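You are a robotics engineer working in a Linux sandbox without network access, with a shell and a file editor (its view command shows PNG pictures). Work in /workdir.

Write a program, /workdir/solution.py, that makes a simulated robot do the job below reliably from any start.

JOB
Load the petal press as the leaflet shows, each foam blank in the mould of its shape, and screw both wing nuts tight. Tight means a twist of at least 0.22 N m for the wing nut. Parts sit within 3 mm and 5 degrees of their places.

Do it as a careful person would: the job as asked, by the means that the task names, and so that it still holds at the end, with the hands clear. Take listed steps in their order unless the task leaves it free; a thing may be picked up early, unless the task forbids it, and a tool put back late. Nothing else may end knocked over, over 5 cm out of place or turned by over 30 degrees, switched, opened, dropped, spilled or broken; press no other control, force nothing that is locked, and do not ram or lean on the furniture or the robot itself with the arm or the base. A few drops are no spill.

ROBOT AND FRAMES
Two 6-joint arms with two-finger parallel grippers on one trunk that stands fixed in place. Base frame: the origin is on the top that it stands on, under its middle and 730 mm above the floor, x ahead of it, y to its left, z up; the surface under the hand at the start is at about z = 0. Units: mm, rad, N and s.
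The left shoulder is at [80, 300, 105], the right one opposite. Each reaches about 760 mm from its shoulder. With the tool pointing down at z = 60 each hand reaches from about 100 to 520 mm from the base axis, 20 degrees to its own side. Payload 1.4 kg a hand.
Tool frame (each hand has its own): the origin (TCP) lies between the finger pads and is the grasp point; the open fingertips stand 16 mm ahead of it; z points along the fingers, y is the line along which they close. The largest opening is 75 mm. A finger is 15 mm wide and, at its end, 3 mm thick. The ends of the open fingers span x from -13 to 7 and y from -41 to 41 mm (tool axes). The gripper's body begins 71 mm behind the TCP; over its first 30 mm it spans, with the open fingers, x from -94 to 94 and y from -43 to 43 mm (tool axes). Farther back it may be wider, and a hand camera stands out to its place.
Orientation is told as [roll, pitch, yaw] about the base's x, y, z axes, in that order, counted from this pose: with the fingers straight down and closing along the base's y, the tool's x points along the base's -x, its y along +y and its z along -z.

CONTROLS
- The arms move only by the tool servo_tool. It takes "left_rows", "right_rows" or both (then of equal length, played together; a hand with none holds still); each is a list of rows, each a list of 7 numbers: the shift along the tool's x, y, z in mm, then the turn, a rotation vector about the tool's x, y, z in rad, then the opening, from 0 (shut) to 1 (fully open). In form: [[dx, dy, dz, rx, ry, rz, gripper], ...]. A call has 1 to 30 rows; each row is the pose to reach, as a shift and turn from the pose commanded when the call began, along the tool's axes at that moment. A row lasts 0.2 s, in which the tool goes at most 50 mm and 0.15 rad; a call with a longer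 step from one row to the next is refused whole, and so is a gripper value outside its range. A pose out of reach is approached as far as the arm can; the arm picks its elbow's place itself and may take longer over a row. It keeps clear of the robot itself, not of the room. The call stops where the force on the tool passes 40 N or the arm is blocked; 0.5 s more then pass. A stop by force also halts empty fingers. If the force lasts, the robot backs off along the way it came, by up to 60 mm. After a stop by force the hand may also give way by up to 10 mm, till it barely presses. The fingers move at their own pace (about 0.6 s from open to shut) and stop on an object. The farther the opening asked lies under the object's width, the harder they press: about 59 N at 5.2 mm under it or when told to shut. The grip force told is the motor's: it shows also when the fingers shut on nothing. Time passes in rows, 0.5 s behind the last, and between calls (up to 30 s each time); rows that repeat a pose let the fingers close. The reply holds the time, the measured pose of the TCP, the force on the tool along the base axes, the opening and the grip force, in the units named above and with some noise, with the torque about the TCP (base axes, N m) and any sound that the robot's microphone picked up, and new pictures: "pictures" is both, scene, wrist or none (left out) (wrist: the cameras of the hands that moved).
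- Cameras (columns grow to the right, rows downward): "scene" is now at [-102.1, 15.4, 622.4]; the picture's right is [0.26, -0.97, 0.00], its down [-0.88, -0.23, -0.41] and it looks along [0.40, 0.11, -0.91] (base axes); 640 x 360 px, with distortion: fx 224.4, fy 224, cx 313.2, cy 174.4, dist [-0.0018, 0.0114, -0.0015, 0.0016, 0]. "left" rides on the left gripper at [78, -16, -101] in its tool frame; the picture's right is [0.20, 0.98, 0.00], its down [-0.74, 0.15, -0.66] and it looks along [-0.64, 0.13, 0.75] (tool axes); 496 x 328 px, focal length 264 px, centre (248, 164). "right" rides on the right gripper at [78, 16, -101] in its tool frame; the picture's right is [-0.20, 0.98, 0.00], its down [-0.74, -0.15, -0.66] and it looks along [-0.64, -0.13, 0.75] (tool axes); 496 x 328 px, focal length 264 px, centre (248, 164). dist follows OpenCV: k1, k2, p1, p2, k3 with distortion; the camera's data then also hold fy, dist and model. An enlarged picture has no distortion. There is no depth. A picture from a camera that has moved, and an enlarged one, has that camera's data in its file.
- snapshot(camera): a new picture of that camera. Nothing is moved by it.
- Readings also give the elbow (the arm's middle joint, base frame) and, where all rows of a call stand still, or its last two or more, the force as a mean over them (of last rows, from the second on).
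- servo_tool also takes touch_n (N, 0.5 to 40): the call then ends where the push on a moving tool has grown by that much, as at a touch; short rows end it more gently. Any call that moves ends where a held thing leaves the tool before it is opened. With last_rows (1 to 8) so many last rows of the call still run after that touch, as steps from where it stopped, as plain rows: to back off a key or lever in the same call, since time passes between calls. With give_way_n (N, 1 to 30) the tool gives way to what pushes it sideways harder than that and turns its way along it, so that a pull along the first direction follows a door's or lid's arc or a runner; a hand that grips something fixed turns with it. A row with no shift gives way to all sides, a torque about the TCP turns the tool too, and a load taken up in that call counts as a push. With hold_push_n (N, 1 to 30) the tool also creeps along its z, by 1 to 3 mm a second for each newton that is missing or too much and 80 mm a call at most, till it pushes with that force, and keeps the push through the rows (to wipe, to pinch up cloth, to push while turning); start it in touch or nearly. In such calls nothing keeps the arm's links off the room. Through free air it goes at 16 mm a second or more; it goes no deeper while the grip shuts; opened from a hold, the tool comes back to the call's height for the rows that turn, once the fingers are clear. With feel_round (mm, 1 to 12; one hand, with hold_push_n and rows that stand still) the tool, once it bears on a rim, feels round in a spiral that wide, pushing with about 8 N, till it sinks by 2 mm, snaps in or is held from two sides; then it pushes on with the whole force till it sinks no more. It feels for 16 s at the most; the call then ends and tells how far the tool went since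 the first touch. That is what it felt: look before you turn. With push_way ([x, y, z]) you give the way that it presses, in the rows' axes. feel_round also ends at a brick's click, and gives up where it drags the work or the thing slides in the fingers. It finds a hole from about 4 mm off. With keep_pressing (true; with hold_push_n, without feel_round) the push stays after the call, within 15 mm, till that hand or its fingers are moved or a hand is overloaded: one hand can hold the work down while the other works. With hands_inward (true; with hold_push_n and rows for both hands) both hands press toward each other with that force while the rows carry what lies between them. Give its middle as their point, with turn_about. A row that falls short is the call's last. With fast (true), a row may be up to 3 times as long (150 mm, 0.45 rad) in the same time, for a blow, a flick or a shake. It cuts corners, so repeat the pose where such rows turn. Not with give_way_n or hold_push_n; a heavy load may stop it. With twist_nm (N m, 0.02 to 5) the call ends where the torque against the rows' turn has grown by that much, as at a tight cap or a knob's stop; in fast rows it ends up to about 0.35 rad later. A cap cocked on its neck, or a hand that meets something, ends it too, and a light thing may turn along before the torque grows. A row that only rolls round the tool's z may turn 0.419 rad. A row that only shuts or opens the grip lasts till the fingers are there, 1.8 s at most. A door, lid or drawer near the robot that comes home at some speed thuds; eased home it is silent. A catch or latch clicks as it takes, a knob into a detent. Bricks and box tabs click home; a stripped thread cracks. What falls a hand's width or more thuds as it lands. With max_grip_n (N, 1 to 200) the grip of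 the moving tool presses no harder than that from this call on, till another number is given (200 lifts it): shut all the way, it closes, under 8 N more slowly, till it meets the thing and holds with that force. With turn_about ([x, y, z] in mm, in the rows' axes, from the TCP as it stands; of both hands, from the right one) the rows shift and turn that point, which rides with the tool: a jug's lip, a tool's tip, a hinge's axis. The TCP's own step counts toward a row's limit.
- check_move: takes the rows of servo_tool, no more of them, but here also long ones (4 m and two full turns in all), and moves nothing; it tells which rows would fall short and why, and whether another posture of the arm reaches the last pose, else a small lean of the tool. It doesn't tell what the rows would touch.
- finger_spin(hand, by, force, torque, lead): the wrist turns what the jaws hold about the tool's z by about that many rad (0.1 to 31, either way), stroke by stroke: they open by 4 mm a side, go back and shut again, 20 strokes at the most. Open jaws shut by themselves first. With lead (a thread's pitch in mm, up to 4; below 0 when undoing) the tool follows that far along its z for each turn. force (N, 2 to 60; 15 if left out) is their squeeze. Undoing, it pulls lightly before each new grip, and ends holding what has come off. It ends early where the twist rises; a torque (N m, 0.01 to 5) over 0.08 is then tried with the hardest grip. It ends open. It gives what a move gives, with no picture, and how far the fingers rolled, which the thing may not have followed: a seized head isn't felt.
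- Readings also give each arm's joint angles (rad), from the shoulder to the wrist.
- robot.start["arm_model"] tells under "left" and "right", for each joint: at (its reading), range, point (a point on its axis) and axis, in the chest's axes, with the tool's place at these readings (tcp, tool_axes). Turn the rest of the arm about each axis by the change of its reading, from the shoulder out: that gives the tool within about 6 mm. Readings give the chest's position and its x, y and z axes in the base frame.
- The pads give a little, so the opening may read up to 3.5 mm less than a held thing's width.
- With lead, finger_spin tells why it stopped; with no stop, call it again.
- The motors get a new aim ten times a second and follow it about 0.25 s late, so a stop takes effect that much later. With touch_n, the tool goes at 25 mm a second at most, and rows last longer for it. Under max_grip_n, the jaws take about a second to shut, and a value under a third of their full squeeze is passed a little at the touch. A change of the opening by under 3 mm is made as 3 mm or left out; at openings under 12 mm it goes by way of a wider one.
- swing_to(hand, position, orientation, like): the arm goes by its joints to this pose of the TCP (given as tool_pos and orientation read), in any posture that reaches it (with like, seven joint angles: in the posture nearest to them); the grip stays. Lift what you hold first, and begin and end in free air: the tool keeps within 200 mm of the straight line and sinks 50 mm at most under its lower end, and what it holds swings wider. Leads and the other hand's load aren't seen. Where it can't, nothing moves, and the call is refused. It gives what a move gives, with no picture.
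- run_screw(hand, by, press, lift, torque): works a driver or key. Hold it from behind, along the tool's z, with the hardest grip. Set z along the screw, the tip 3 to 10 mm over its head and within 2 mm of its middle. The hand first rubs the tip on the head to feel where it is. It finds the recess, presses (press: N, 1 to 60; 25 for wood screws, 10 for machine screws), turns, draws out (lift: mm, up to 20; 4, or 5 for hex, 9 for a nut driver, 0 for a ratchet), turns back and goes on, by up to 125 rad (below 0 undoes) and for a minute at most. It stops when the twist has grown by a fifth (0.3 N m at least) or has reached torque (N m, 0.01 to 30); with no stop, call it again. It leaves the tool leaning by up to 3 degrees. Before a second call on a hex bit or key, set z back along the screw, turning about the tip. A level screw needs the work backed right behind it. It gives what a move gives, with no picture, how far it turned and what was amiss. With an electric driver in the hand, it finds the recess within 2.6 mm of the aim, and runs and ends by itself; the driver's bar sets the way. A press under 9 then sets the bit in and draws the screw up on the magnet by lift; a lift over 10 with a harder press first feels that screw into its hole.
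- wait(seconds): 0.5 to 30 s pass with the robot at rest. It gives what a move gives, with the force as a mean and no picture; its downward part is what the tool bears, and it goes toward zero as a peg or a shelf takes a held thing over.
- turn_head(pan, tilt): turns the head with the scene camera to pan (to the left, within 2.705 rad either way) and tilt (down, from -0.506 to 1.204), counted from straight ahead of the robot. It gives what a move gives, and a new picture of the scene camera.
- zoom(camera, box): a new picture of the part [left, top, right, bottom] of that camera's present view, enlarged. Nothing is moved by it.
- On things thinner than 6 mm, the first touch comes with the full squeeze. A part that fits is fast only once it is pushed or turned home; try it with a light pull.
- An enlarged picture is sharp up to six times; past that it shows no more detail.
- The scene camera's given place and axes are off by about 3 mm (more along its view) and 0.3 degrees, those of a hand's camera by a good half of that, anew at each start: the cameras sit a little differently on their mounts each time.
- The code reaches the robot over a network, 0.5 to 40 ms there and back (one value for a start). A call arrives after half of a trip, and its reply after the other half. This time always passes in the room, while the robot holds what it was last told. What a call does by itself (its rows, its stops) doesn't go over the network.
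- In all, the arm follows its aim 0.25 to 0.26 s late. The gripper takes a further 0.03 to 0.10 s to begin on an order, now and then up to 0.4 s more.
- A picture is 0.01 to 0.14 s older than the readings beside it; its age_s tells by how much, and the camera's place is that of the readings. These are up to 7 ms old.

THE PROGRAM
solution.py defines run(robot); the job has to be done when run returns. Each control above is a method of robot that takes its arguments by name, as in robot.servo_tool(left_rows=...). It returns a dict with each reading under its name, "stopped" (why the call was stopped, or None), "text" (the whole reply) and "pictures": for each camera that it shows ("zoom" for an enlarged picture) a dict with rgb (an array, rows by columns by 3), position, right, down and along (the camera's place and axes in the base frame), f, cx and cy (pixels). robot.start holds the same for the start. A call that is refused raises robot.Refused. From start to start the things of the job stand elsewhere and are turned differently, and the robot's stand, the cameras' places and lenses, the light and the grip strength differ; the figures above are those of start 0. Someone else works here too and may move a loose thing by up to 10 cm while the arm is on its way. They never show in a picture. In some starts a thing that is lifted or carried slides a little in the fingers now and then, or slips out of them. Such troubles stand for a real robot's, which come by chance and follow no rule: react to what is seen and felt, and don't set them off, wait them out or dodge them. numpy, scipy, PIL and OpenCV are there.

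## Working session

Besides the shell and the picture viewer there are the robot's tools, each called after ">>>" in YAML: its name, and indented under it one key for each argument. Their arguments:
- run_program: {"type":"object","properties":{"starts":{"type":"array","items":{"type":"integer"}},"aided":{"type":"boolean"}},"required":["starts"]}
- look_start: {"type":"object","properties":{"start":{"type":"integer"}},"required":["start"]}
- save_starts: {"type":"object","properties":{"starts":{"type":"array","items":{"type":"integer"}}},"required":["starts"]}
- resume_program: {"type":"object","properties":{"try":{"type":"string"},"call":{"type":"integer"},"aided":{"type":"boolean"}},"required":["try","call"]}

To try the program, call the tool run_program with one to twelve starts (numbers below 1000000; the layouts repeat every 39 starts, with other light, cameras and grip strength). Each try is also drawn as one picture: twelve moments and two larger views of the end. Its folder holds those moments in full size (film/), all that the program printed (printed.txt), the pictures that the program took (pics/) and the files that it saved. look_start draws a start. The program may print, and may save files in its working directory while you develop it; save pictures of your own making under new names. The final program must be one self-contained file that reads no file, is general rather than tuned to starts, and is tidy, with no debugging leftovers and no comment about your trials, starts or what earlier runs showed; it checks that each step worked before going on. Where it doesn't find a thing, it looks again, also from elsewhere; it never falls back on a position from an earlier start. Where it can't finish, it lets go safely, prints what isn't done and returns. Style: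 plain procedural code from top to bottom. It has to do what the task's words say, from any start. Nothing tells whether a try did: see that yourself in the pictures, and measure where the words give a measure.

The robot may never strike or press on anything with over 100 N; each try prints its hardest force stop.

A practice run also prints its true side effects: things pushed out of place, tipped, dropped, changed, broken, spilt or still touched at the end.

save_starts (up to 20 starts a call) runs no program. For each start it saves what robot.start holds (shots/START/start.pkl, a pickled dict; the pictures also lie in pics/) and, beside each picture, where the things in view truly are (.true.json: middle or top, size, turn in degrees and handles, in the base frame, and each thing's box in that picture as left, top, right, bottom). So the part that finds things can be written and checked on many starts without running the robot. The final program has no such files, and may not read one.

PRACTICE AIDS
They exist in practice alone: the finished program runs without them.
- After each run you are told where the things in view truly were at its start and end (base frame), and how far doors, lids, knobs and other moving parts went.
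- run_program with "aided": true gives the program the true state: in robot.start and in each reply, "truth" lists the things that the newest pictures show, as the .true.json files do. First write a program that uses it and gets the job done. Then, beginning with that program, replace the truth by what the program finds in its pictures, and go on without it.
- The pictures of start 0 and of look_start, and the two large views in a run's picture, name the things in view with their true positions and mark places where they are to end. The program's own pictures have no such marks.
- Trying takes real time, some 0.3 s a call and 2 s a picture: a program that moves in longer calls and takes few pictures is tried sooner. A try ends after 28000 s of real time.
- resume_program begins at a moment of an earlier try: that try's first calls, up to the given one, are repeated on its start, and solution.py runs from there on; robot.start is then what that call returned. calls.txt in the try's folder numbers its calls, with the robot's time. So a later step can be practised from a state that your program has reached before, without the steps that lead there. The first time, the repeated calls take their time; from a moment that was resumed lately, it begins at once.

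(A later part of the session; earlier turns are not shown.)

```bash
cd /workdir && cat src/5_motion.py src/6_survey.py
```

```text
# ---------------------------------------------------------------- moving the arms

FRICTION = np.array([0.42, 1.15, 1.15, 0.92, 0.62, 0.6]) * DEG  # how far each joint trails its aim, to begin with
JOINT_SCATTER = np.array([0.18, 0.3, 0.3, 0.12, 0.08, 0.1]) * DEG  # how far a small step of each may miss
ROW_MM, ROW_RAD = 47.0, 0.14


def start_arms():
    S.arms, S.pedestals = {}, {}
    S.fixtures = [(MAST, pose())] + [(PILLAR, pose(foot)) for foot in ARM_FOOT.values()]
    for hand in HANDS:
        T = read_pose(S.robot.start, hand)
        S.arms[hand] = SimpleNamespace(q=backward(hand, T), aim=backward(hand, T), grip=1.0, opening=FULL_OPENING,
                                       lag={-1: -FRICTION, 1: FRICTION.copy()}, boost=np.full(6, 0.25 * DEG),
                                       slack=np.zeros(6))


def take_reply(reply):
    S.reply = reply
    for hand in HANDS:
        note_joints(hand, backward(hand, read_pose(reply, hand)))
        S.arms[hand].opening = float(np.clip(reply[hand + "_width"], 0, FULL_OPENING))
    return reply


def check_load(hand):
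    """A thing that has left the fingers is forgotten, to be looked for anew."""
    name = carried(hand)
    if name and S.arms[hand].opening < 0.55 * grip_width(name):
        del S.things[name]
        raise Setback(f"the {name} has slipped out of the fingers")


def rows_needed(hand, a, b, speed=1.0):
    poses = [forward(hand, a + (b - a) * s) for s in np.linspace(0, 1, 5)]
    steps = np.array([between(A, B) for A, B in zip(poses, poses[1:])])
    return max(1, int(np.ceil(4 * max(norm(steps[:, :3]).max() / ROW_MM, norm(steps[:, 3:]).max() / ROW_RAD) / speed)))


def joint_line(hand, a, b, speed=1.0):
    count = rows_needed(hand, a, b, speed)
    return [a + (b - a) * (k + 1) / count for k in range(count)]


def regain_aim(hand):
    """After a stop the robot's aim isn't known; aiming at the present pose makes it known again."""
    S.arms[hand].aim = S.arms[hand].q
    try:
        take_reply(S.robot.swing_to(hand=hand, position=[float(v) for v in S.reply[hand + "_tool_pos"]],
                                    orientation=[float(v) for v in S.reply[hand + "_orientation"]]))
    except S.robot.Refused:
        pass


def send(hand, aims, **options):
    """Plays these joint aims, one to a row. False if the call was stopped."""
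    arm, rows = S.arms[hand], []
    for aim in aims:
        rows += joint_line(hand, rows[-1] if rows else arm.aim, np.clip(aim, JOINT_LOW + 0.002, JOINT_HIGH - 0.002))
    for first in range(0, len(rows), 20):
        part, origin = rows[first:first + 20], forward(hand, arm.aim)
        steps = [[*between(origin, forward(hand, aim)).tolist(), arm.grip] for aim in part]
        reply = take_reply(S.robot.servo_tool(**{hand + "_rows": steps}, **options))
        arm.aim = part[-1]
        if reply["stopped"]:
            print("   STOPPED", reply["stopped"])  #D
            regain_aim(hand)
        check_load(hand)
        if reply["stopped"]:
            return False
    return True


def drive(hand, path, hold=2, learn=True, **options):
    """Takes the joints along a path of readings. Each aim leads by what friction will hold the joint back."""
    arm = S.arms[hand]
    q, way, run_up, aims = arm.q, np.zeros(6), np.zeros(6), []
    for goal in path:
        change = np.where(np.abs(goal - q) > 0.06 * DEG, goal - q, 0)
        run_up = np.where(change * way < 0, 0, run_up) + np.abs(change)
        way, q = np.where(change != 0, np.sign(change), way), q + change
        aims.append(q + np.select([way < 0, way > 0], [arm.lag[-1], arm.lag[1]], (arm.lag[-1] + arm.lag[1]) / 2))
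    if not send(hand, aims + aims[-1:] * hold, **options):
        return False
    if learn and hold >= 2:
        miss = np.clip(q - arm.q, -0.6 * DEG, 0.6 * DEG) * (run_up > 0.5 * DEG)
        for side in (-1, 1):
            arm.lag[side] += miss * np.where(way == side, 0.7, -0.2)
    return True


def set_grip(hand, opening, rows=2, **options):
    S.arms[hand].grip = float(np.clip(opening / FULL_OPENING, 0, 1))
    return send(hand, [S.arms[hand].aim] * rows, **options)


def pulse(hand, change):
    """Shifts joints by fractions of a degree: a short push beyond their friction, then an aim at rest."""
    arm = S.arms[hand]
    start, way = arm.q, np.sign(change)
    middle = start + (arm.lag[-1] + arm.lag[1]) / 2
    push = np.abs(change) / 0.6 + (arm.lag[1] - arm.lag[-1]) / 2 + arm.boost
    done = send(hand, [middle + way * push] + [middle + change] * 2)
    arm.boost = np.clip(arm.boost + 0.6 * way * (start + change - arm.q), -0.3 * DEG, 1.2 * DEG)
    return done


def align(hand, goal, point, tolerance, tries=14):
    """Brings the tool to its goal within a tolerance at a point that it carries, along the base's axes.
    Each try moves only the joints that promise the least error. Gives what is left, in tolerances."""
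    arm = S.arms[hand]

    def error(q):
        T = tool_at(hand, q)
        turned = Rotation.from_matrix(T[:3, :3] @ goal[:3, :3].T).as_rotvec()
        return np.r_[apply(T, point) - apply(goal, point), turned] / tolerance

    for _ in range(tries):
        e = error(arm.q)
        if norm(e) < 1:
            break
        J = np.transpose([(error(arm.q + 1e-5 * d) - e) / 1e-5 for d in np.eye(6)])
        options = []
        for chosen in list(product((0, 1), repeat=6))[1:]:
            change = -np.linalg.lstsq(J * chosen, e, rcond=None)[0] * chosen
            scatter = np.minimum(JOINT_SCATTER + 0.2 * np.abs(change), 0.35 * DEG) * chosen
            beyond = np.maximum(1.5 * DEG - joint_room(arm.q + change), 0) / DEG
            options.append((norm(e + J @ change) ** 2 + 0.5 * (norm(J.T) ** 2) @ scatter ** 2 + 20 * beyond, change))
        change = min(options, key=lambda option: option[0])[1]
        if not (pulse(hand, change) if np.abs(change).max() < 0.7 * DEG else drive(hand, [arm.q + change])):
            break
    print("   align", _, fmt(error(arm.q) * tolerance))  #D
    return norm(error(arm.q))


def straight(hand, goal, step=12.0, **options):
    """Moves the tool along a straight line, step mm to a row."""
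    start = tool_pose(hand)
    d = between(start, goal)
    count = max(1, int(np.ceil(max(norm(d[:3]) / step, norm(d[3:]) / 0.1))))
    path = [joints_for(hand, nudge(start, d * (k + 1) / count)) for k in range(count)]
    return drive(hand, [np.clip(q, JOINT_LOW, JOINT_HIGH) for q in path], **options)


# ---------------------------------------------------------------- keeping clear

PARKED = np.array([0, -0.65, 1.5, 0.1, 0, 0])  # leaning back, out of the head camera's view
MAST_FOOT = shape([prism(oval(58, 58, corners=8), 0, 25, 15)])
MAST = shape([prism(oval(32, 32, corners=8), 0, 600, 30)] + MAST_FOOT.solids)
WRIST = shape([prism(oval(42, 42, corners=8), -42, 42, 30)])
PILLAR = shape([prism(oval(52, 52, corners=8), 0, 150, 20), box((-36, 34), (-100, 100), (0, 8), 15)])
LEAFLET = shape([solid([(x, y, z) for x, z in ((-5, 0), (260, 0), (260, 275), (190, 275)) for y in (-225, 225)], 15)])


def placed(body, T):
    points = apply(T, body.points)
    return SimpleNamespace(body=body, T=T, low=points.min(axis=0), high=points.max(axis=0))


def obstacles(hand, ignored=None):
    """What this hand has to keep clear of; the other one is parked."""
    found = [(SHAPES[name], thing_pose(name)) for name, thing in S.things.items() if name != ignored and thing.holder != hand]
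    found += [pedestal for name, pedestal in S.pedestals.items() if name != ignored]
    return [placed(*item) for item in found + S.fixtures]


def room(body, T, world):
    """The distance of a shape from the nearest obstacle, 30 mm at the most."""
    it = placed(body, T)
    return min([30.0] + [gap(body, T, o.body, o.T) for o in world if np.maximum(o.low - it.high, it.low - o.high).max() < 30])


def carried(hand):
    return next((name for name, thing in S.things.items() if thing.holder == hand), None)


def clearance(hand, q, world):
    """The distance of the hand, its wrist and its load from the obstacles and the table."""
    T, name = tool_at(hand, q), carried(hand)
    bodies = [(hand_shape(hand, round(S.arms[hand].opening)), T)] + ([(SHAPES[name], T @ held_pose(name))] if name else [])
    bodies += [(WRIST, pose(point)) for point in arm_points(hand, q)[2:]]
    return min(min(room(body, B, world), apply(B, body.points)[:, 2].min() - 6) for body, B in bodies)


def leaning_joints(hand, T, most=90):
    """The joints for a tool pose, with the tool leaning outward as far as is needed to reach it."""
    outward = np.arctan2(*(T[:3, 3] - ARM_FOOT[hand])[1::-1])
    for lean in np.arange(0, most + 1, 4) * DEG:
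        q = joints_for(hand, pose(T[:3, 3], lean * np.array([np.sin(outward), -np.cos(outward), 0])) @ frame((0, 0, 0), *T[:3, :3].T))
        if joint_room(q) > 2 * DEG:
            return q
    return None


def park(hand):
    if np.abs(S.arms[hand].q - PARKED).max() > 0.1:
        travel(hand, PARKED, hold=1)


def travel(hand, goal, hold=2):
    """Goes to these joint readings by the lowest way that keeps clear of everything."""
    if goal is not PARKED:
        park(HANDS[hand == "left"])
    start, world = S.arms[hand].q, obstacles(hand)
    at_start, at_goal = clearance(hand, start, world), clearance(hand, goal, world)

    def raised(q, height):
        T = tool_at(hand, q)
        higher = leaning_joints(hand, shift(z=height - T[2, 3]) @ T) if T[2, 3] < height else None
        return [] if higher is None else [higher]

    def margin(stops):
        fine = [q for a, b in zip([start] + stops, stops) for q in joint_line(hand, a, b, 0.4)]
        places = np.array([forward(hand, q)[:3, 3] for q in [start] + fine])
        gone = np.cumsum(norm(np.diff(places, axis=0)))
        wanted = np.minimum(np.minimum(at_start + 0.2 * gone, at_goal + 0.2 * (gone[-1] - gone)), 28) - 3
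        return min(clearance(hand, q, world) - w for q, w in zip(fine, wanted))

    best = (-np.inf, [goal])
    for height in (0, 110, 160, 210, 260, 330):
        stops = raised(start, height) + raised(goal, height) + [goal]
        best = max(best, (margin(stops), stops), key=lambda option: option[0])
        if best[0] >= 0:
            break
    print(f"   travel {hand} h={height} margin={best[0]:.0f} ends {at_start:.0f} {at_goal:.0f}")  #D
    path = [q for a, b in zip([start] + best[1], best[1]) for q in joint_line(hand, a, b, 0.9) + [b]]
    if not drive(hand, path[:-1], hold):
        raise Setback(f"the {hand} arm was stopped on its way")


# ---------------------------------------------------------------- surveying the table

CELL = 2.0  # mm to a pixel of the map, a picture of the table as from straight above
GRID = np.stack(np.meshgrid(np.arange(-90, 660, CELL), np.arange(-630, 780, CELL), [15.0]), axis=-1)[:, :, 0]
COLOURS = {  # log red and log blue over green, and log brightness, against the table's grey; then how far they vary
    "table": ((0, 0, -0.1), (0.06, 0.06, 0.35)), "wood": ((0.2, -0.37, -0.2), (0.08, 0.12, 0.4)),
    "base": ((-0.06, 0.07, -0.9), (0.12, 0.12, 0.25)), "washer": ((0.05, -0.07, -0.7), (0.11, 0.14, 0.3)),
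    "nut": ((0.22, -1.0, -0.9), (0.12, 0.25, 0.8)), "blue": ((-0.57, 0.46, -0.55), (0.2, 0.15, 0.5)),
    "orange": ((0.46, -0.85, -0.5), (0.11, 0.25, 0.5)), "teal": ((-0.86, 0.02, -0.45), (0.3, 0.12, 0.5)),
    "leaf": ((-1.2, -0.75, -1.0), (0.4, 0.25, 0.5)), "lily": ((-0.02, 0.02, 0.35), (0.08, 0.08, 0.27)),
    "tulip": ((2.2, 0.56, -1.1), (0.7, 0.5, 0.5))}
RESTING = {"base": (0, spread(40, 40, 0.2, 0.05, 0.05, 3)), "plate": (4, spread(40, 40, 3, 4, 2.5, 3)),
           "blank": (12, spread(40, 40, 4, 1, 1, 5)), "washer": (12, spread(40, 40, 4, 1, 1, 1)),
           "nut": (3, spread(40, 40, 3, 5, 5, 8))}  # the height at which things lie, and the doubt about a new find
SWUNG_IN = np.array([0.6, 0.45, 0.85, 0.3, 0, 0])  # the right arm reaching inward, to show the table behind it


def covered(view, bodies):
    """The pixels of a picture that these shapes cover, each given with its pose in the base frame."""
    mask, back = np.zeros(view.size[::-1], np.uint8), inv(eye_pose(view))
    for body, T in bodies:
        for points in (apply(back @ T, part.corners) for part in body.solids):
            if points[:, 2].max() > 20:
                cv2.fillConvexPoly(mask, cv2.convexHull(project(view, np.maximum(points, (-9e9, -9e9, 20))).astype(np.int32)), 1)
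    return mask


def tones(rgb):
    logs = np.log(rgb + 4)
    return np.stack([logs[..., 0] - logs[..., 1], logs[..., 2] - logs[..., 1], logs.mean(axis=-1)], axis=-1)


def likeness(shades, colour):
    middle, scatter = COLOURS[colour]
    return np.exp(-(((np.maximum(shades, (-1.3, -1.0, -1.3)) - middle) / scatter) ** 2).sum(axis=-1) / 2).astype(np.float32)


def table_map(views):
    """The map of these pictures in tones against the table's grey, which is the commonest pale colour."""
    colours, seen = np.zeros(GRID.shape, np.float32), np.zeros(GRID.shape[:2], bool)
    for view in views:
        bodies = [(MAST_FOOT, pose())] + [(SHAPES[name], thing_pose(name)) for name in S.things if S.things[name].holder]
        for hand in HANDS:
            opening = round(S.arms[hand].opening)
            bodies += [(finger_shape(opening), tool_pose(hand))] if hand == view.camera else [
                (hand_shape(hand, opening), tool_pose(hand)), (arm_shape(hand, S.arms[hand].q), pose())]
        points = apply(inv(eye_pose(view)), GRID)
        pixels = project(view, points)
        fresh = in_picture(view, pixels, 1) & (points[..., 2] > 0) & ~seen & (sample(covered(view, bodies), pixels) == 0)
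        colours[fresh] = sample(blurred(view, 0.6), pixels)[fresh]
        seen |= fresh
    shades = tones(colours)
    some = shades[seen & (norm(GRID[..., :2] - (250, 100)) < 480)]
    some = some[::1 + len(some) // 1500]
    alike = norm((some[:, None] - some) / (0.05, 0.05, 0.25)) < 1
    grey = np.median(some[alike[(alike.sum(axis=1) * np.exp(-(norm(some[:, :2]) / 0.35) ** 2)).argmax()]], axis=0)
    return SimpleNamespace(shades=shades - grey, seen=seen, grey=grey)


def at_points(image, points):
    """The values of a map at these points of the base frame."""
    return sample(image.astype(np.float32), (points[..., :2] - GRID[0, 0, :2]) / CELL + 0.5)


def footprint(name, yaw, margin=0.0):
    """A thing's outline on the map, filled and grown by a margin."""
    body = SHAPES[name].solids[0]
    span = np.arange(-(size := int(norm(body.corners[:, :2]).max() / CELL) + 10), size + 1) * CELL
    points = np.stack(np.meshgrid(span, span, [1.0]), axis=-1).reshape(-1, 3)
    sides = body.planes[np.abs(body.planes[:, 2]) < 0.5]
    inside = (apply(turn(z=-yaw), points) @ sides[:, :3].T + sides[:, 3]).max(axis=1) < margin
    return inside.reshape(len(span), -1).astype(np.float32)


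def mean_under(image, mask):
    return cv2.filter2D(image, -1, mask / mask.sum(), borderType=cv2.BORDER_CONSTANT)


def candidates(chart, name):
    """Poses on the map with a patch of a thing's colour and outline, each with its score, the best first.
    The bar has the colour of the boards and is told by its two holes."""
    kind, seen = kind_of(name), chart.seen.astype(np.float32)
    like = likeness(chart.shades, "wood" if name == "bar" else name.split()[0]) * seen
    ground = np.maximum(likeness(chart.shades, "wood"), likeness(chart.shades, "table")) * seen
    light = cv2.GaussianBlur(chart.shades[..., 2], (0, 0), 0.8)
    around = np.min([at_points(light, GRID[..., :2] + step) for step in oval(9, 9, corners=8)], axis=0)
    holes = cv2.dilate(np.clip((around - light) / 0.5, 0, 1), np.ones((4, 4)))
    inner, outer = (8, 17) if kind == "nut" else (0, 3)
    yaws, scores = np.arange(0, 180, 180 if kind in ("nut", "washer") else 6) * DEG, []
    for yaw in yaws:
        inside, ring = footprint(name, yaw, inner), footprint(name, yaw, outer + 7) - footprint(name, yaw, outer)
        shown = mean_under(seen, inside)
        score = mean_under(like, inside) / (shown + 0.01)
        if name == "bar":
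            score *= np.minimum(*(at_points(holes, GRID + side * STUD_X * turn(z=yaw)[:3, 0]) for side in (-1, 1)))
        else:
            score -= mean_under(like, ring)
        if kind in ("nut", "washer"):
            score *= (2.3 if kind == "nut" else 1.4) * np.minimum(1, 1.5 * mean_under(ground, ring))
        scores.append(score * (shown > 0.7) * (np.abs(GRID[..., 0] - 280) < 320))
    best, found = np.max(scores, axis=0), []
    while len(found) < 6 and best.max() > 0.45:
        cell = np.unravel_index(best.argmax(), best.shape)
        found.append((pose(GRID[cell], (0, 0, yaws[np.argmax([score[cell] for score in scores])])), best[cell]))
        print(f"   candidate {name} {best.max():.2f} {GRID[cell][:2]} {heading(found[-1][0]) / DEG:.0f}")  #D
        best[norm(GRID - GRID[cell]) < max(0.8 * SHAPES[name].radius, 20)] = 0
    return found


def has_veins(view, T):
    """Whether the plate whose top is at T bears a cover's fine white lines."""
    points = apply(inv(eye_pose(view)) @ T, np.stack(np.meshgrid(np.arange(-45, 46), np.arange(-20, 21), [0]), axis=-1)[:, :, 0])
    colours = sample(blurred(view, 0.5), project(view, points))
    ground = np.median(colours, axis=(0, 1))
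    lines = cv2.morphologyEx(colours[..., ground.argmin()] / ground.max(), cv2.MORPH_TOPHAT, np.ones((9, 9)))
    print(f"   veins {np.percentile(lines, 96):.2f}")  #D
    return np.percentile(lines, 96) > 0.24


def nut_pose(view, chart, T):
    """The pose in which a nut best covers the brass in the picture near T."""
    body, back = SHAPES["nut 1"], inv(eye_pose(view))
    brass = likeness(tones(blurred(view, 0.7)) - chart.grey, "nut") > 0.3
    brass &= covered(view, [(shape([prism(oval(27, 27), -12, 5)]), T)]) > 0
    lying = shift(z=HUB_R) @ turn(y=np.pi / 2)
    best = (0, T)
    for yaw, rest in product(np.arange(0, 360, 12) * DEG, (lying, lying @ turn(z=0.3), lying @ turn(z=-0.3), pose())):
        N = pose((*T[:2, 3], RESTING["nut"][0]), (0, 0, yaw)) @ rest
        if brass.any() and (mask := covered(view, [(body, N)])).any():
            off = (np.argwhere(brass).mean(axis=0) - np.argwhere(mask).mean(axis=0))[::-1] / view.f * (back @ N)[2, 3]
            slant = (back[:2, :2] - np.outer((back @ N)[:2, 3], back[2, :2]) / (back @ N)[2, 3])
            N = shift(*np.linalg.solve(slant, off)) @ N
            mask = covered(view, [(body, N)]) > 0
            best = max(best, ((mask & brass).sum() / (mask | brass).sum(), N), key=lambda option: option[0])
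    print(f"   nut overlap {best[0]:.2f}")  #D
    return best[1]


def recognise(chart, camera, name):
    """Tries the map's candidates for a thing in a close picture each, until its model fits."""
    kind = kind_of(name)
    for T, score in candidates(chart, name):
        if any(outside(SHAPES[other], apply(inv(thing_pose(other)), [T[:3, 3]]))[0] < 10 for other in S.things if kind_of(other) == kind):
            continue
        view = zoom(camera, apply(T, 1.4 * SHAPES[name].points * (1, 1, 0.8)), 6 if camera == "scene" else 2.2)
        if view is None or name.endswith(("mould", "cover")) and has_veins(view, T) != name.endswith("cover"):
            continue
        height, sigma = RESTING[kind]
        T = nut_pose(view, chart, T) if kind == "nut" else shift(z=height - T[2, 3]) @ T
        set_thing(name, T, sigma)
        spotted = (inv(eye_pose(view)) @ T)[:3, 3]
        insist(lambda x: (inv(eye_pose(view, x)) @ thing_pose(name, x))[:3, 3] - spotted, (3, 3, 40), name, camera)
        if observe(view, name, np.clip(1.15 - score, 0.45, 0.65)):
            return True
        del S.things[name]
    return False


def head_map():
    """The map as the head camera sees it, from nine enlarged pictures."""
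    size = S.lenses["scene"].size
    boxes = [[int(v) for v in np.r_[size * corner, size * corner + 0.36 * size]] for corner in product((0, 0.32, 0.64), repeat=2)]
    return table_map([as_view("scene", S.robot.zoom(camera="scene", box=part)["pictures"]["zoom"]) for part in boxes])


def maps_from_everywhere():
    """Maps by the head with the arms in different places, then by the hands, each with its camera."""
    for hand in HANDS:
        park(hand)
    yield head_map(), "scene"
    for hand, side in zip(HANDS, (1, -1)):
        travel(hand, SWUNG_IN * (-side, 1, 1, 1, 1, 1))
        yield head_map(), "scene"
    for (x, y), (hand, side) in product(((200, 430), (400, 150), (430, 480), (160, 70)), zip(HANDS, (1, -1))):
        for q in viewpoints(hand, np.array([x, y * side, 0.0]), 330)[:1]:
            travel(hand, q, hold=3)
            yield table_map([snapshot(hand)]), hand


def find(*names):
    """Finds these things anew, looking from more and more places. False if one stays missing."""
    for name in names:
        S.things.pop(name, None)
    for chart, camera in maps_from_everywhere() if names else ():
        for name in names:
            if name not in S.things:
                recognise(chart, camera, name)
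        if all(name in S.things for name in names):
            return True
    return not names


def note_surroundings(chart):
    """Takes from a map where the leaflet leans, and where the table (0) and the boards (their height) are bare."""
    wood, table = (likeness(chart.shades, colour) > 0.25 for colour in ("wood", "table"))
    slope = norm(np.stack(np.gradient(chart.shades[..., 2]), axis=-1))
    printed = np.float32(np.minimum(slope / 0.06, 1) * (norm(chart.shades[..., :2]) < 0.25) * chart.seen)
    strip = cv2.blur(printed, (20, 210))
    score = (np.roll(strip, -10, axis=1) - np.roll(strip, 10, axis=1)) * (np.abs(GRID[..., 0] - 535) < 75)
    S.fixtures.append((LEAFLET, pose(GRID[np.unravel_index(score.argmax(), score.shape)] * (1, 1, 0))))
    print("   leaflet", S.fixtures[-1][1][:3, 3])  #D
    S.ground = np.where(chart.seen & (wood | table), wood * BOARD_H, np.nan)
    for name in S.things:
        near = outside(SHAPES[name], apply(inv(thing_pose(name)), GRID.reshape(-1, 3))) < 6
        S.ground[near.reshape(S.ground.shape)] = np.nan
        if kind_of(name) in ("blank", "washer"):
            insist(lambda x: thing_pose(name, x)[2:3, 3] - PEDESTAL_H, (0.5,), name)
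            outline = 0.6 * SHAPES[name].solids[0].corners[:, :2]
            S.pedestals[name] = (shape([prism(outline, -PEDESTAL_H, 0, 6)]), thing_pose(name))
```

```bash
cd /workdir && cat src/7_handling.py
```

```text
# ---------------------------------------------------------------- looking with the hands

def look(hand, *names):
    """Takes a picture with a hand's camera and fits these things in it. True if the first one is there."""
    view = snapshot(hand)
    return [observe(view, name) for name in names][0]


def look_closely(hand, name, *others):
    """As look, in an enlarged picture round the first thing."""
    view = zoom(hand, apply(thing_pose(name), SHAPES[name].points), 2.2)
    return [observe(view, each) for each in (name, *others)][0]


def viewpoints(hand, target, distance):
    """The postures in which a hand's camera has the target in front of it, clear of the fingers."""
    world, found = obstacles(hand), []
    outward = np.arctan2(*(target - ARM_FOOT[hand])[1::-1])
    ahead = apply(MOUNT[hand], np.array([0, -0.22, 0.975]) * distance)
    for roll, lean, side in product((0, -40, 40, -80, 80), (0, -30, -15, 15, 30, 45), (0, -20, 20)):
        T = pose(target, (0, 0, outward)) @ turn(y=-lean * DEG) @ turn(x=side * DEG) @ turn(z=roll * DEG) @ DOWN @ pose(-ahead)
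        q = joints_for(hand, T)
        steep = (target - apply(T, MOUNT[hand][:3, 3]))[2] < -0.6 * distance
        if steep and joint_room(q) > 4 * DEG and clearance(hand, q, world) > 28:
            found.append(q)
    return found


def calibrate(hand, name, count):
    """Learns an arm's errors by looking at a thing from postures that differ as much as they can."""
    centre = apply(thing_pose(name), SHAPES[name].points.mean(axis=0) * 0.6)
    postures = [q for distance in (230, 290) for q in viewpoints(hand, centre, distance)]
    used, seen = [], 0
    while postures and seen < count and len(used) < 2 * count:
        if used:
            postures.sort(key=lambda q: min(norm((q - u) * (2, 2, 2, 1, 2, 1)) for u in used))
        else:
            postures.sort(key=lambda q: abs(q[5]) + abs(q[4]) + abs(q[1:4].sum() - 2.8), reverse=True)
        used.append(postures.pop())
        travel(hand, used[-1], hold=3)
        view = snapshot(hand)
        if len(used) <= 2:
            observe(view, "fingers")
        seen += observe(view, name, 0.62)
    return seen > 0


# ---------------------------------------------------------------- choosing grasps

def tool_on(along, depth, lean):
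    """The tool with its fingertips at (along, 0, depth), its camera toward +x and leaning down by so many degrees."""
    return shift(along, 0, depth + 6 * abs(np.sin(lean * DEG))) @ turn(y=lean * DEG) @ turn(x=np.pi) @ shift(z=-FINGERTIP)


@lru_cache(maxsize=None)
def grasps(kind):
    """The tool's poses on a thing, all closing across its y, each with its cost."""
    if kind == "plate":
        return [(tool_on(x, 3, lean), abs(x - 40) / 25 + abs(lean) / 15)
                for x, lean in product(range(-70, 71, 10), (0, 12, -12, 24, -24, 35))]
    if kind == "nut":  # by the tips of its wings; the lean is counted from its axis
        return [(shift(z=15.5) @ turn(y=lean * DEG) @ turn(x=np.pi) @ shift(z=5.5 - FINGERTIP), abs(abs(lean) % 90 - 45) / 45)
                for lean in (0, 20, -20, 54, 58, 62, 66, -60, -64, -68, 75, -75, 90, -90, 105, -105)]
    return [(tool_on(0, -2.5 - 6 * abs(np.sin(lean * DEG)) * (kind == "washer"), lean), abs(lean) / 10)
            for lean in (0, 8, -8, 16, -16, 22, -22, 28, 35)]


def same_poses(name, T):
    """The poses in which a thing looks as it does at T."""
    count = 12 if kind_of(name) == "washer" else 2
    return [T @ turn(z=2 * np.pi * k / count) for k in range(count)]


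def resting_pose(name):
    """The pose at which a thing is gripped. A nut that has rolled onto a wing is gripped as if it lay level."""
    T = thing_pose(name)
    if kind_of(name) == "nut" and abs(T[2, 2]) < 0.5:
        return T @ turn(z=np.arctan(T[2, 1] / T[2, 0]))
    return T


def open_width(name):
    return round(min(grip_width(name) + 14, FULL_OPENING))


def strain(hand, poses, opening, world):
    """How poorly the tool fits at these poses: 0 with room to spare, infinite if not at all."""
    spare, clear, body = np.inf, np.inf, hand_shape(hand, opening)
    for T in poses:
        spare = min(spare, joint_room(joints_for(hand, T)) / DEG)
        clear = min(clear, (apply(T, body.points)[:, 2] + np.where(body.points[:, 2] > -50, 12, -BOARD_H)).min())
        if spare < 1.5 or clear < 3:
            return np.inf
    clear = min(clear, *(room(body, T, world) for T in poses))
    return np.inf if clear < 2.5 else 10 * np.exp(-(spare - 1.5) / 2.5) + 10 * np.exp(-(clear - 2.5) / 2.5)


def easiest(hand, name, T, grasp, rises, world):
    """The least strain of a grasp on a thing at T and at these heights above, and the same pose that gives it."""
    return min(((strain(hand, [shift(z=rise) @ same @ grasp for rise in rises], open_width(name), world), same)
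                for same in same_poses(name, T)), key=lambda option: option[0])


def ways_at(name, poses, rises):
    """The hands and grasps that can hold a thing at one of these poses, cheapest first."""
    found = []
    for hand in HANDS:
        world = obstacles(hand, name)
        for grasp, cost in grasps(kind_of(name)):
            effort, same = min((easiest(hand, name, T, grasp, rises, world) for T in poses), key=lambda option: option[0])
            found.append(SimpleNamespace(hand=hand, grasp=grasp, pose=same, cost=cost + effort))
    return sorted([way for way in found if np.isfinite(way.cost)], key=lambda way: way.cost)


def best_way(name, T, ways, world):
    """Of these ways, the cheapest one that can also hold the thing at T: its whole cost, the way and the same pose."""
    best = (np.inf, None, None)
    for way in ways:
        if way.cost < best[0]:
            effort, same = easiest(way.hand, name, T, way.grasp, (0, 20), world)
            best = min(best, (way.cost + effort, way, same), key=lambda option: option[0])
    return best


def free_places(name, world):
    """Poses at which a thing can be laid down between the arms, each with its price, cheapest first."""
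    rest = shift(z=HUB_R) @ turn(y=np.pi / 2) if kind_of(name) == "nut" else pose()
    spread_out = apply(rest, SHAPES[name].points[::3]) * (1.1, 1.25, 0)
    found, random = [], np.random.default_rng(0)
    for x, y, yaw in random.uniform((60, -220, 0), (340, 260, 2 * np.pi), (900, 3)):
        T = pose((x, y, 0), (0, 0, yaw))
        heights = at_points(S.ground, apply(T, spread_out)[None])
        if np.isnan(heights).mean() > 0.15:
            continue
        uneven = np.nanmax(heights) - np.nanmin(heights) > 1
        T = shift(z=np.nanmax(heights)) @ T @ rest
        clear = room(SHAPES[name], T, world)
        if clear > 10 and (kind_of(name) == "plate" or not uneven):
            found.append((T, 3 * uneven + 10 * np.isnan(heights).mean() + (30 - clear) / 8))
    return sorted(found, key=lambda place: place[1])


def best_relay(name, ways, world):
    """Where to lay a thing down so that one of these ways can take it: the whole cost, the way there and the pose."""
    takes, best = ways_at(name, [resting_pose(name)], (0, 20)), (np.inf, None, None)
    for count, (T, price) in enumerate(free_places(name, world) if takes else ()):
        if best[0] < takes[0].cost + ways[0].cost + 1.5 + count / 15:
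            break
        onward = best_way(name, T, ways[:30], world)[0]
        if price + onward + takes[0].cost < best[0]:
            cost, way, same = best_way(name, T, takes[:30], world)
            best = min(best, (price + onward + cost, way, same), key=lambda option: option[0])
    return best


# ---------------------------------------------------------------- taking and putting

GRIP_FORCE = {"plate": 200, "blank": 4, "washer": 15, "nut": 30}
ROUGHLY = spread(1.5, 1.5, 1.2, 2, 2, 2)


def turn_anchor(name, D):
    """Renames a thing's axes by a turn D that leaves its shape the same."""
    F = np.eye(len(S.x))
    F[np.ix_(S.slot[name], S.slot[name])] = block_diag(D[:3, :3].T, D[:3, :3].T)
    S.things[name].anchor = S.things[name].anchor @ D
    S.x, S.P = F @ S.x, F @ S.P @ F.T


def approach(hand, T, height, back=0):
    """Goes above a tool pose, or as near to that as the arm gets, drawn back to have the spot well in view."""
    world = obstacles(hand)
    for rise, away in product((height, 0.6 * height, 0.3 * height), (back, 0)):
        q = leaning_joints(hand, shift(z=rise) @ T @ shift(x=away), 25)
        if q is not None and clearance(hand, q, world) > 8:
            return travel(hand, q)
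    return travel(hand, np.clip(joints_for(hand, shift(z=0.5 * height) @ T), JOINT_LOW, JOINT_HIGH))


def rise(hand, height, step=15):
    q = leaning_joints(hand, shift(z=height) @ tool_pose(hand), 20)
    straight(hand, shift(z=height) @ tool_pose(hand) if q is None else tool_at(hand, q), step)


def sight(hand, name):
    """Measures a thing where it lies. If it isn't there, it is forgotten, unless this picture shows where it is."""
    if not look(hand, name):
        del S.things[name]
        recognise(table_map([snapshot(hand)]), hand, name)
        raise Setback(f"the {name} isn't where it was")


def look_at_load(hand, name):
    """Measures how a thing sits in the fingers, where it may have slid."""
    for doubt in (spread(0.4, 0.1, 0.4, 0.3, 0.7, 0.3), spread(8, 1, 4, 2, 12, 4)):
        loosen(name, doubt)
        if look(hand, name):
            return True
    return False


def take(hand, name, grasp):
    """Measures a thing where it lies, grips it and lifts it."""
    arm, world, T = S.arms[hand], obstacles(hand, name), resting_pose(name)
    turn_anchor(name, inv(T) @ easiest(hand, name, T, grasp, (0, 20), world)[1])
    arm.grip = open_width(name) / FULL_OPENING
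    approach(hand, resting_pose(name) @ grasp, 70, 25)
    sight(hand, name)
    if np.isinf(strain(hand, [resting_pose(name) @ grasp], open_width(name), obstacles(hand, name))):
        raise Setback(f"the {name} needs another grasp")
    straight(hand, shift(z=24) @ resting_pose(name) @ grasp, 25)
    sight(hand, name)
    straight(hand, resting_pose(name) @ grasp, 9)
    align(hand, resting_pose(name) @ grasp, (0, 0, FINGERTIP), ROUGHLY, 6)
    set_grip(hand, 0, 3, max_grip_n=GRIP_FORCE[kind_of(name)])
    print(f"   gripped {name}: {arm.opening:.1f} of {grip_width(name):.1f}, {S.reply[hand + '_gripper_force']} N")  #D
    if not 0.8 * grip_width(name) - 2 < arm.opening < grip_width(name) + 4:
        loosen(name, spread(5, 5, 2, 3, 3, 8))
        raise Setback(f"the fingers have missed the {name}")
    attach(name, hand)
    loosen(name, spread(1, 3, 1, 2, 2, 3) + spread(0, 0, 0, 0, 0, 15) * (kind_of(name) == "nut"))
    insist(lambda x: held_pose(name, x)[1, [3, 0, 2]], (0.4, 1 * DEG, 1.5 * DEG), name)
    rise(hand, 25, 8)
    look_at_load(hand, name)
    print("   held", fmt(between(inv(grasp), held_pose(name))))  #D


def release(hand, name, sigma, holder=None):
    """Opens the fingers; the thing may shift by sigma as it comes to rest."""
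    attach(name, holder)
    set_grip(hand, open_width(name), 3, max_grip_n=200)
    loosen(name, sigma)


def put_down(hand, name, T):
    approach(hand, T @ inv(held_pose(name)), 35)
    look_at_load(hand, name)
    straight(hand, shift(z=4) @ T @ inv(held_pose(name)), 10)
    straight(hand, shift(z=-2) @ T @ inv(held_pose(name)), 3, learn=False)
    release(hand, name, spread(2, 2, 2, 4, 2, 3) * (3 if kind_of(name) == "nut" else 1))
    rise(hand, 45)
    sight(hand, name)


def fetch(name, ways):
    """Takes a thing up in one of these ways, if need be after laying it down elsewhere."""
    for _ in range(3):
        world = obstacles("left", name)
        cost, way, _ = best_way(name, resting_pose(name), ways, world)
        detour, first, place = best_relay(name, ways, world) if cost > 9 + ways[0].cost else (np.inf, None, None)
        print(f"   plan {name}: {len(ways)} ways from {ways[0].cost:.1f}, direct {cost:.1f}, relay {detour:.1f}")  #D
        if cost < detour + 5:
            print("   way", way.hand, fmt(between(turn(x=np.pi), way.grasp)))  #D
            take(way.hand, name, way.grasp)
            return way
        if first is None:
            break
        print("   relay", first.hand, fmt(between(turn(x=np.pi), first.grasp)), place[:3, 3], heading(place) / DEG)  #D
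        take(first.hand, name, first.grasp)
        put_down(first.hand, name, place)
    raise Setback(f"the {name} is out of reach")
```

```bash
cd /workdir && cat src/8_job.py src/9_run.py dev/debug.py dev/r0.py dev/pr.sh dev/fits.py
```

```text
# ---------------------------------------------------------------- loading the press

def sink(hand, depth):
    """Lowers the tool by the shoulder alone, so that the other joints keep their places."""
    q = S.arms[hand].q
    rate = (forward(hand, q + (0, 1e-4, 0, 0, 0, 0)) - forward(hand, q))[2, 3] / 1e-4
    return drive(hand, [q - np.array([0, depth / rate, 0, 0, 0, 0]) * k / 3 for k in (1, 2, 3)], learn=False)


def sinking_drift(hand, point, depth):
    """How far a point of the tool moves sideways while the shoulder lowers it."""
    here, there = (apply(forward(hand, S.arms[hand].q + (0, d, 0, 0, 0, 0)), point) for d in (0, 1e-4))
    return (there - here) * (1, 1, 0) * depth / (here - there)[2]


def in_press(name):
    """A thing's pose in the frame of the press's base."""
    return inv(thing_pose("base")) @ thing_pose(name)


def look_at_press(hand, name, *others):
    """Measures the held thing and the press in one picture."""
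    loosen(name, spread(0.3, 0.1, 0.3, 0.2, 0.5, 0.2))
    view = snapshot(hand)
    seen = [observe(view, each) for each in (name, "base", *others)]
    if not seen[0] and not look_at_load(hand, name):
        raise Setback(f"the {name} doesn't show in the fingers")
    return any(seen[1:])


def hold_over(hand, name, target, seat, gap, reach):
    """Brings a held thing gap mm over its seat on the target, so that sinking will bring it there.
    reach is how far from the thing's middle its fit matters."""
    tolerance = spread(0.5, 0.5, 2, 1.5, 1.5, min(0.5 / reach / DEG, 8))
    for _ in range(4):
        point = held_pose(name)[:3, 3]
        goal = pose((0, 0, gap) - sinking_drift(hand, point, gap)) @ thing_pose(target) @ seat @ inv(held_pose(name))
        align(hand, goal, point, tolerance)
        look_at_press(hand, name, *{target} - {"base"})
        off = between(thing_pose(target) @ seat, thing_pose(name))
        off[:3] += (thing_pose(target) @ seat)[:3, :3].T @ sinking_drift(hand, point, off[2])
        print("   off", fmt(off))  #D
        if norm(off[:2]) + reach * abs(off[5]) < 0.85:
            break


def bring_to_press(hand, name, seat):
    """Carries a thing to a little above the studs, over its seat."""
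    top = shift(z=STUD_TOP - seat[2, 3]) @ seat
    approach(hand, shift(z=4) @ thing_pose("base") @ top @ inv(held_pose(name)), 18)
    if not look_at_press(hand, name):
        loosen("base", spread(35, 35, 0, 0, 0, 10))
        if not look(hand, "base"):
            raise Setback("the press isn't where it was")
    return top


def slide_on(hand, name, seat):
    """Threads a held thing on the studs and lowers it to its seat, given in the base's frame."""
    top, plate = bring_to_press(hand, name, seat), kind_of(name) == "plate"
    for attempt in range(5):
        straight(hand, shift(z=5) @ thing_pose("base") @ top @ inv(held_pose(name)))
        hold_over(hand, name, "base", top, 5, STUD_X if plate else 1)
        sink(hand, in_press(name)[2, 3] - STUD_TOP + (10 if plate else 8))
        loosen(name, spread(1, 0.2, 1, 0.5, 3, 0.3))
        loosen("base", spread(0.3, 0.3, 0, 0, 0, 0.2))
        look_at_press(hand, name)
        show_rel(name, "base")  #D
        if apply(in_press(name), np.array([(-STUD_X, 0, 0), (STUD_X, 0, 0)]) * plate)[:, 2].max() < STUD_TOP - 3:
            break
    else:
        raise Setback(f"the {name} won't go on the studs")
    goal = thing_pose("base") @ seat @ inv(held_pose(name))
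    if in_press(name)[2, 3] > seat[2, 3] + 12:
        straight(hand, shift(z=6) @ goal, 10, learn=False)
    straight(hand, shift(z=-1.5) @ goal, 4, learn=False)
    show_rel(name, "base")  #D
    release(hand, name, spread(0.5, 0.5, 1, 1, 1, 0.5), "base")
    set_thing(name, seat, spread(0.7, 0.7, 3, 1, 1, 0.5 if plate else 10), "base")
    loosen("base", spread(2, 2, 0, 0, 0, 1))
    rise(hand, max(STUD_TOP + 10 - seat[2, 3], 30))
    view = snapshot(hand)
    observe(view, "base")
    seen = observe(view, name)
    show_rel(name, "base")  #D
    return seen


def lay_in(hand, name, mould, seat):
    """Lays a held blank in the mould's hollow; seat is its pose on the top of the mould, in the base's frame."""
    bring_to_press(hand, name, seat)
    over = turn(z=np.pi * (np.cos(heading(inv(in_press(mould)) @ seat)) < 0)) @ shift(z=PLATE_H)
    straight(hand, shift(z=25) @ thing_pose(mould) @ over @ inv(held_pose(name)), 15)
    look_at_press(hand, name, mould)
    straight(hand, shift(z=6) @ thing_pose(mould) @ over @ inv(held_pose(name)), 8)
    hold_over(hand, name, mould, over @ shift(z=2), 4, 0.6 * BLANKS[name][0])
    sink(hand, 5)
    look_at_press(hand, name, mould)
    show_rel(name, mould)  #D
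    release(hand, name, spread(1, 1, 3, 2, 2, 2), "base")
    S.things[name].anchor = shift(z=-4) @ S.things[name].anchor
    rise(hand, 30)
    view = snapshot(hand)
    observe(view, mould)
    seen = observe(view, name)
    show_rel(name, mould)  #D
    rise(hand, max(STUD_TOP - 20 - seat[2, 3], 10))
    return seen


def load(name, seat, mould=None):
    """Fetches a thing and puts it in the press."""
    base, kind = thing_pose("base"), kind_of(name)
    seats = [base @ seat @ turn(z=yaw * DEG) for yaw in range(0, 180, 15 if kind == "nut" else 180)]
    low = 6 if kind in ("blank", "washer") else 0
    ways = ways_at(name, seats, (low, (STUD_TOP - seat[2, 3]) / 2, STUD_TOP + 8 - seat[2, 3]))
    if not ways:
        raise Setback(f"no grasp can put the {name} in the press")
    way = fetch(name, ways)
    seat = inv(base) @ way.pose
    return lay_in(way.hand, name, mould, seat) if mould else slide_on(way.hand, name, seat)


# ---------------------------------------------------------------- screwing a nut down

FORK_GAP, FORK_PLAY, FORK_LIFT = 23, 40 * DEG, 22  # the fingers stand on both sides of the hub and push the wings


def fork_pose(hand, name, lean, roll, lift=0):
    centre = apply(thing_pose(name), (0, 0, 12 + lift))
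    outward = np.arctan2(*(centre - ARM_FOOT[hand])[1::-1])
    return pose(centre, (0, 0, outward)) @ turn(y=-lean) @ DOWN @ turn(z=roll) @ shift(4, 0, 6 - FINGERTIP)


def plan_strokes(name):
    """The hand, its lean and the rolls between which it can best turn a nut."""
    options = []
    for hand, lean, middle in product(HANDS, np.arange(-10, 36, 5) * DEG, (0, -5 * DEG, 5 * DEG)):
        rolls = middle + np.linspace(-104, 104, 9) * DEG
        poses = [fork_pose(hand, name, lean, roll, lift) for roll in rolls for lift in (-7, FORK_LIFT)]
        options.append((strain(hand, poses, FORK_GAP, []) + abs(lean) / (5 * DEG), hand, lean, rolls[0], rolls[-1]))
    best = min(options)
    print("   strokes", best)  #D
    if np.isinf(best[0]):
        raise Setback(f"the {name} is out of reach")
    return best[1:]


def fork_roll(hand, name, lean, x_axis):
    """The roll at which the fork's x lies along a direction."""
    ahead = fork_pose(hand, name, lean, 0)[:2, :2]
    return np.arctan2(*np.linalg.solve(ahead, x_axis[:2])[::-1])


def press_home(hand, name, lean, last):
    """Turns on in small steps and measures the twist. True once it is well above what counts as tight."""
    first = fork_roll(hand, name, lean, tool_pose(hand)[:3, 0])
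    for roll in np.arange(first + 3 * DEG, min(first + 35 * DEG, last + 6 * DEG), 1.5 * DEG):
        if not drive(hand, [joints_for(hand, fork_pose(hand, name, lean, roll))], hold=3, learn=False):
            return False
        print(f"   twist {roll / DEG:.0f} {forces(hand)}")  #D
        if S.reply[hand + "_wrist_torque"][2] > 2.1 * TIGHT and S.reply[hand + "_gripper_force"] > 5:
            return True
    return False


def screw(name):
    """Runs a nut down in half turns, lifting the fork over its wings to go back, and makes it tight."""
    hand, lean, first, last = plan_strokes(name)
    S.arms[hand].grip = FORK_GAP / FULL_OPENING

    def sweep(start, end, lift, step, **options):
        rolls = np.linspace(start, end, 2 + int(abs(end - start) / step))
        return drive(hand, [joints_for(hand, fork_pose(hand, name, lean, roll, lift)) for roll in rolls], 1, **options)

    for stroke in range(24):
        wings = (fork_roll(hand, name, lean, thing_pose(name)[:3, 1]) - first + 30 * DEG) % np.pi + first - 30 * DEG
        start = max(wings, first)
        if stroke == 0:
            travel(hand, joints_for(hand, fork_pose(hand, name, lean, start, FORK_LIFT)))
            look(hand, name, "base")
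        else:
            sweep(fork_roll(hand, name, lean, tool_pose(hand)[:3, 0]), start, FORK_LIFT, 0.135)
        straight(hand, fork_pose(hand, name, lean, start), 8, learn=False)
        tight = not sweep(start, last, 0, 0.09, twist_nm=0.2) and press_home(hand, name, lean, last)
        end = fork_roll(hand, name, lean, tool_pose(hand)[:3, 0])
        sweep(end, end - 20 * DEG, 0, 0.12)
        straight(hand, fork_pose(hand, name, lean, end - 20 * DEG, FORK_LIFT), 12, learn=False)
        turned = max(end - FORK_PLAY - wings, 0)
        S.things[name].anchor = S.things[name].anchor @ shift(z=-PITCH * turned / (2 * np.pi)) @ turn(z=-turned)
        S.x[S.slot[name]] = np.r_[turn(z=turned)[:3, :3] @ S.x[S.slot[name]][:3], turn(z=turned)[:3, :3] @ S.x[S.slot[name]][3:]]
        loosen(name, spread(0.2, 0.2, 0.3, 0.3, 0.3, 10))
        loosen("base", spread(0.3, 0.3, 0, 0, 0, 0.2))
        if not look(hand, name, "base"):
            loosen(name, spread(1, 1, 2, 0, 0, 45))
            look(hand, name)
        print(f"   stroke {stroke} wings {wings / DEG:.0f} end {end / DEG:.0f} z {in_press(name)[2, 3]:.1f} tight {tight}")  #D
        if tight:
            return True
    return False


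# ---------------------------------------------------------------- the job

def begin(robot):
    """Finds the kit and learns the errors of both arms."""
    S.robot, S.reply = robot, robot.start
    start_arms()
    start_filter()
    S.lenses = {hand: as_view(hand, robot.start["pictures"][hand]) for hand in HANDS}
    S.lenses["scene"] = as_view("scene", take_reply(robot.turn_head(pan=0.15, tilt=1.05))["pictures"]["scene"])
    charts = maps_from_everywhere()
    first = next(charts)[0]
    for name in SHAPES:
        recognise(first, "scene", name)
    note_surroundings(first)
    for hand in HANDS:
        calibrate(hand, "base", 4)
    find(*(name for name in SHAPES if name not in S.things))


def steps():
    """The leaflet's steps: each thing with its seat in the base's frame and, for a blank, its mould."""
    level = BASE_H
    for colour, blank in LAYERS:
        yield colour + " mould", shift(z=level), None
        yield blank, shift(z=level + PLATE_H), colour + " mould"
        yield colour + " cover", shift(z=level + PLATE_H), None
        level += 2 * PLATE_H
    yield "bar", shift(z=level), None
    far = max((-STUD_X, STUD_X), key=lambda x: norm(apply(thing_pose("base"), (x, 0, 0)) - ARM_FOOT["left"]))
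    for kind, height in (("washer", level + BAR_H), ("nut", THREAD_TOP)):
        yield kind + " 1", shift(far, 0, height), None
        yield kind + " 2", shift(-far, 0, height), None


def run(robot):
    begin(robot)
    for name, seat, mould in steps():
        checkpoint(name.replace(" ", "_"))  #D
        print("STEP", name)  #D
        load(name, seat, mould)
        if kind_of(name) == "nut":
            screw(name)
    for hand in HANDS:
        park(hand)


# ================================================================ development helpers
import pickle, time
np.set_printoptions(precision=2, suppress=True, linewidth=200)
DBG = SimpleNamespace(n=0, save=True, truth={})


def fmt(d):
    return np.r_[d[:3], d[3:] / DEG]


def debug_fit(view, name, body, Z, found, chi):
    DBG.n += 1
    ok = hasattr(found, "d")
    print(f"   fit#{DBG.n} {view.camera} {name}: " + (f"q={found.quality:.2f} n={found.count} chi={chi:.1f} d={fmt(found.d)}" if ok else "not in view"))
    if not DBG.save:
        return
    im = cv2.resize(view.rgb, None, fx=2, fy=2, interpolation=cv2.INTER_CUBIC)
    bl = blockers_for(view, name)
    for T, col in ((Z, (255, 0, 255)),) + (((nudge(Z, found.d), (0, 255, 0)),) if ok else ()):
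        E, _ = visible_edges(view, body, T, bl)
        for u, v in project(view, apply(T, E[:, :3])) * 2:
            im[int(v) - 1:int(v) + 1, int(u) - 1:int(u) + 1] = col
    cv2.imwrite(f"fit{DBG.n:03d}_{name.replace(' ', '_')}.jpg", im[..., ::-1], [1, 85])


def dev_start(robot):
    S.robot, S.reply = robot, robot.start
    start_arms()
    start_filter()
    S.lenses = {c: as_view(c, robot.start["pictures"][c]) for c in robot.start["pictures"]}


def truth_things(robot, noise=1.0):
    """Things from the practice truth, as a survey would give them."""
    rng = np.random.default_rng(0)
    seen = {}
    for t in DBG.all_truth:
        seen[(t["name"], tuple(t["centre"]))] = t
    L = list(seen.values())
    def of(n, key): return sorted([t for t in L if t["name"] == n], key=key)
    named = {"base": of("press base", lambda t: 0)[0], "bar": of("clamp bar", lambda t: 0)[0]}
    for n in BLANKS:
        if of(n + " blank", lambda t: 0): named[n] = of(n + " blank", lambda t: 0)[0]
    named.update(zip(("teal mould", "blue mould", "orange mould"), of("petal mould", lambda t: t["centre"][0])))
    named.update(zip(("teal cover", "orange cover", "blue cover"), of("mould cover", lambda t: t["centre"][0])))
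    named.update(zip(("washer 1", "washer 2"), of("washer", lambda t: -t["centre"][1])))
    named.update(zip(("nut 1", "nut 2"), of("wing nut", lambda t: -t["centre"][1])))
    DBG.named = named
    for n, t in named.items():
        T = pose(t["centre"], (0, 0, t["yaw"] * DEG))
        sig = spread(2, 2, 2, 4, 4, 2)
        if n.startswith("nut"):
            T = T @ turn(x=np.pi / 2) @ shift(z=-11) @ turn(z=np.pi / 2); sig = spread(2, 2, 2, 5, 3, 12)
        else:
            T = T @ shift(z=-t["size"][2] / 2)
        if n == "base": sig = spread(2, 2, 0.2, 0.05, 0.05, 1)
        set_thing(n, T, sig)


def gather_truth(reply):
    DBG.all_truth = getattr(DBG, "all_truth", []) + list(reply.get("truth") or [])


def show_truth(reply, *words):
    for t in reply.get("truth") or []:
        if any(w in t["name"] for w in words):
            print("   TRUTH", {k: v for k, v in t.items() if k not in ("box", "size")})


def show_state(hand):
    sd = np.sqrt(np.diag(S.P))
    for key in (hand + " zeros", hand + " sag"):
        print("  ", key, S.x[S.slot[key]] / DEG, "+-", sd[S.slot[key]] / DEG)
    print("   foot", S.x[S.slot[hand + " foot"]], "+-", sd[S.slot[hand + " foot"]])
    for key in (hand + " mount", "scene"):
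        print("  ", key, fmt(S.x[S.slot[key]]), "+-", fmt(sd[S.slot[key]]))


def show_thing(name):
    T = thing_pose(name); sd = np.sqrt(np.diag(S.P))[S.slot[name]]
    print("   THING", name, T[:3, 3], "yaw", round(heading(T) / DEG, 1), "z-axis", T[:3, 2], "+-", fmt(sd))


import builtins
LOG = open("log.txt", "w") if __name__ != "offline" else None


def print(*a):
    if LOG is None:
        return builtins.print(*a)
    builtins.print(*a, file=LOG, flush=True)
    if a and isinstance(a[0], str) and a[0].startswith("!"):
        builtins.print(*a)


def show_rel(a, b):
    D = inv(thing_pose(b)) @ thing_pose(a)
    if D[0, 0] < 0: D = D @ turn(z=np.pi)
    print(f"   REL {a} on {b}", fmt(between(pose(), D)))


def dev_setup(robot, hands=("left",)):
    dev_start(robot)
    gather_truth(robot.start)
    for hand in HANDS:
        travel(hand, PARKED)
    r = take_reply(robot.turn_head(pan=0.15, tilt=1.05))
    gather_truth(r)
    S.lenses["scene"] = as_view("scene", r["pictures"]["scene"])
    truth_things(robot)
    for n in S.things:
        observe(zoom("scene", apply(thing_pose(n), SHAPES[n].points)), n)


def checkpoint(tag):
    state = {k: v for k, v in vars(S).items() if k not in ("robot",)}
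    def plain(v):
        if isinstance(v, SimpleNamespace): return v
        return v
    state["reply"] = {k: v for k, v in S.reply.items() if k != "pictures"}
    pickle.dump((state, vars(DBG)), open(f"{tag}.pkl", "wb"))
    print("CHECKPOINT", tag, "time", S.reply["time_s"])


def restore(robot, path):
    state, dbg = pickle.load(open(path, "rb"))
    vars(S).update(state); vars(DBG).update(dbg); S.robot = robot


def forces(hand="left"):
    r = S.reply
    return f"t={r['time_s']:.0f} F={np.array(r[hand + '_contact_force'])} M={np.array(r[hand + '_wrist_torque'])} w={r[hand + '_width']} g={r[hand + '_gripper_force']}"


def checkpoint(tag):
    state = {k: v for k, v in vars(S).items() if k not in ("robot",)}
    state["reply"] = {k: v for k, v in S.reply.items() if k != "pictures"}
    pickle.dump((state, vars(DBG)), open(f"{tag}.pkl", "wb"))
    print("CHECKPOINT", tag, "time", S.reply["time_s"], "call", getattr(S.robot, "count", 0))


class Counter:
    def __init__(self, robot, count=0):
        self._r, self.count, self.Refused, self.start = robot, count, robot.Refused, robot.start
    def __getattr__(self, name):
        f = getattr(self._r, name)
        def call(**k):
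            self.count += 1
            r = f(**k)
            for line in r["text"].split("\n"):
                if "sound" in line or "heard" in line: print("   SOUND", line)
            if name == "snapshot":
                for t in r.get("truth") or []:
                    key = (t["name"], tuple(t["centre"]), t["yaw"], t["tilt"])
                    if key not in DBG.truth and DBG.truth.get("on"): print("   TRUTH", *key)
                    DBG.truth[key] = 1
            return r
        return call


real_run, real_begin = run, begin


def begin(robot):
    real_begin(robot)
    DBG.truth["on"] = 1
    for hand in HANDS: show_state(hand)


def run(robot):
    try:
        real_run(Counter(robot))
    except Setback as e:
        print("! SETBACK", e)
#!/bin/bash
# print filtered log.txt of runs matching prefix
for d in /workdir/runs/$1*; do echo "== $d"; grep -E "${2:-.}" $d/log.txt | cut -c1-${3:-170}; done
import sys,glob,cv2
sys.path.insert(0,'/workdir')
from mont import mont
d=sorted(glob.glob(f'/workdir/runs/{sys.argv[1]}*'))[-1]
ids=[]
for a in sys.argv[2].split(','):
    ids+=list(range(int(a.split('-')[0]),int(a.split('-')[-1])+1))
fs=[f for i in ids for f in glob.glob(f'{d}/**/fit{i:03d}_*.jpg',recursive=True)]
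cols=int(sys.argv[3]) if len(sys.argv)>3 else 3
mont([cv2.imread(f) for f in fs],'/workdir/pics/a.png',cols=cols,w=int(sys.argv[4]) if len(sys.argv)>4 else 1680//cols,labels=[f.split('/')[-1][3:-4] for f in fs],rgb=False)
```

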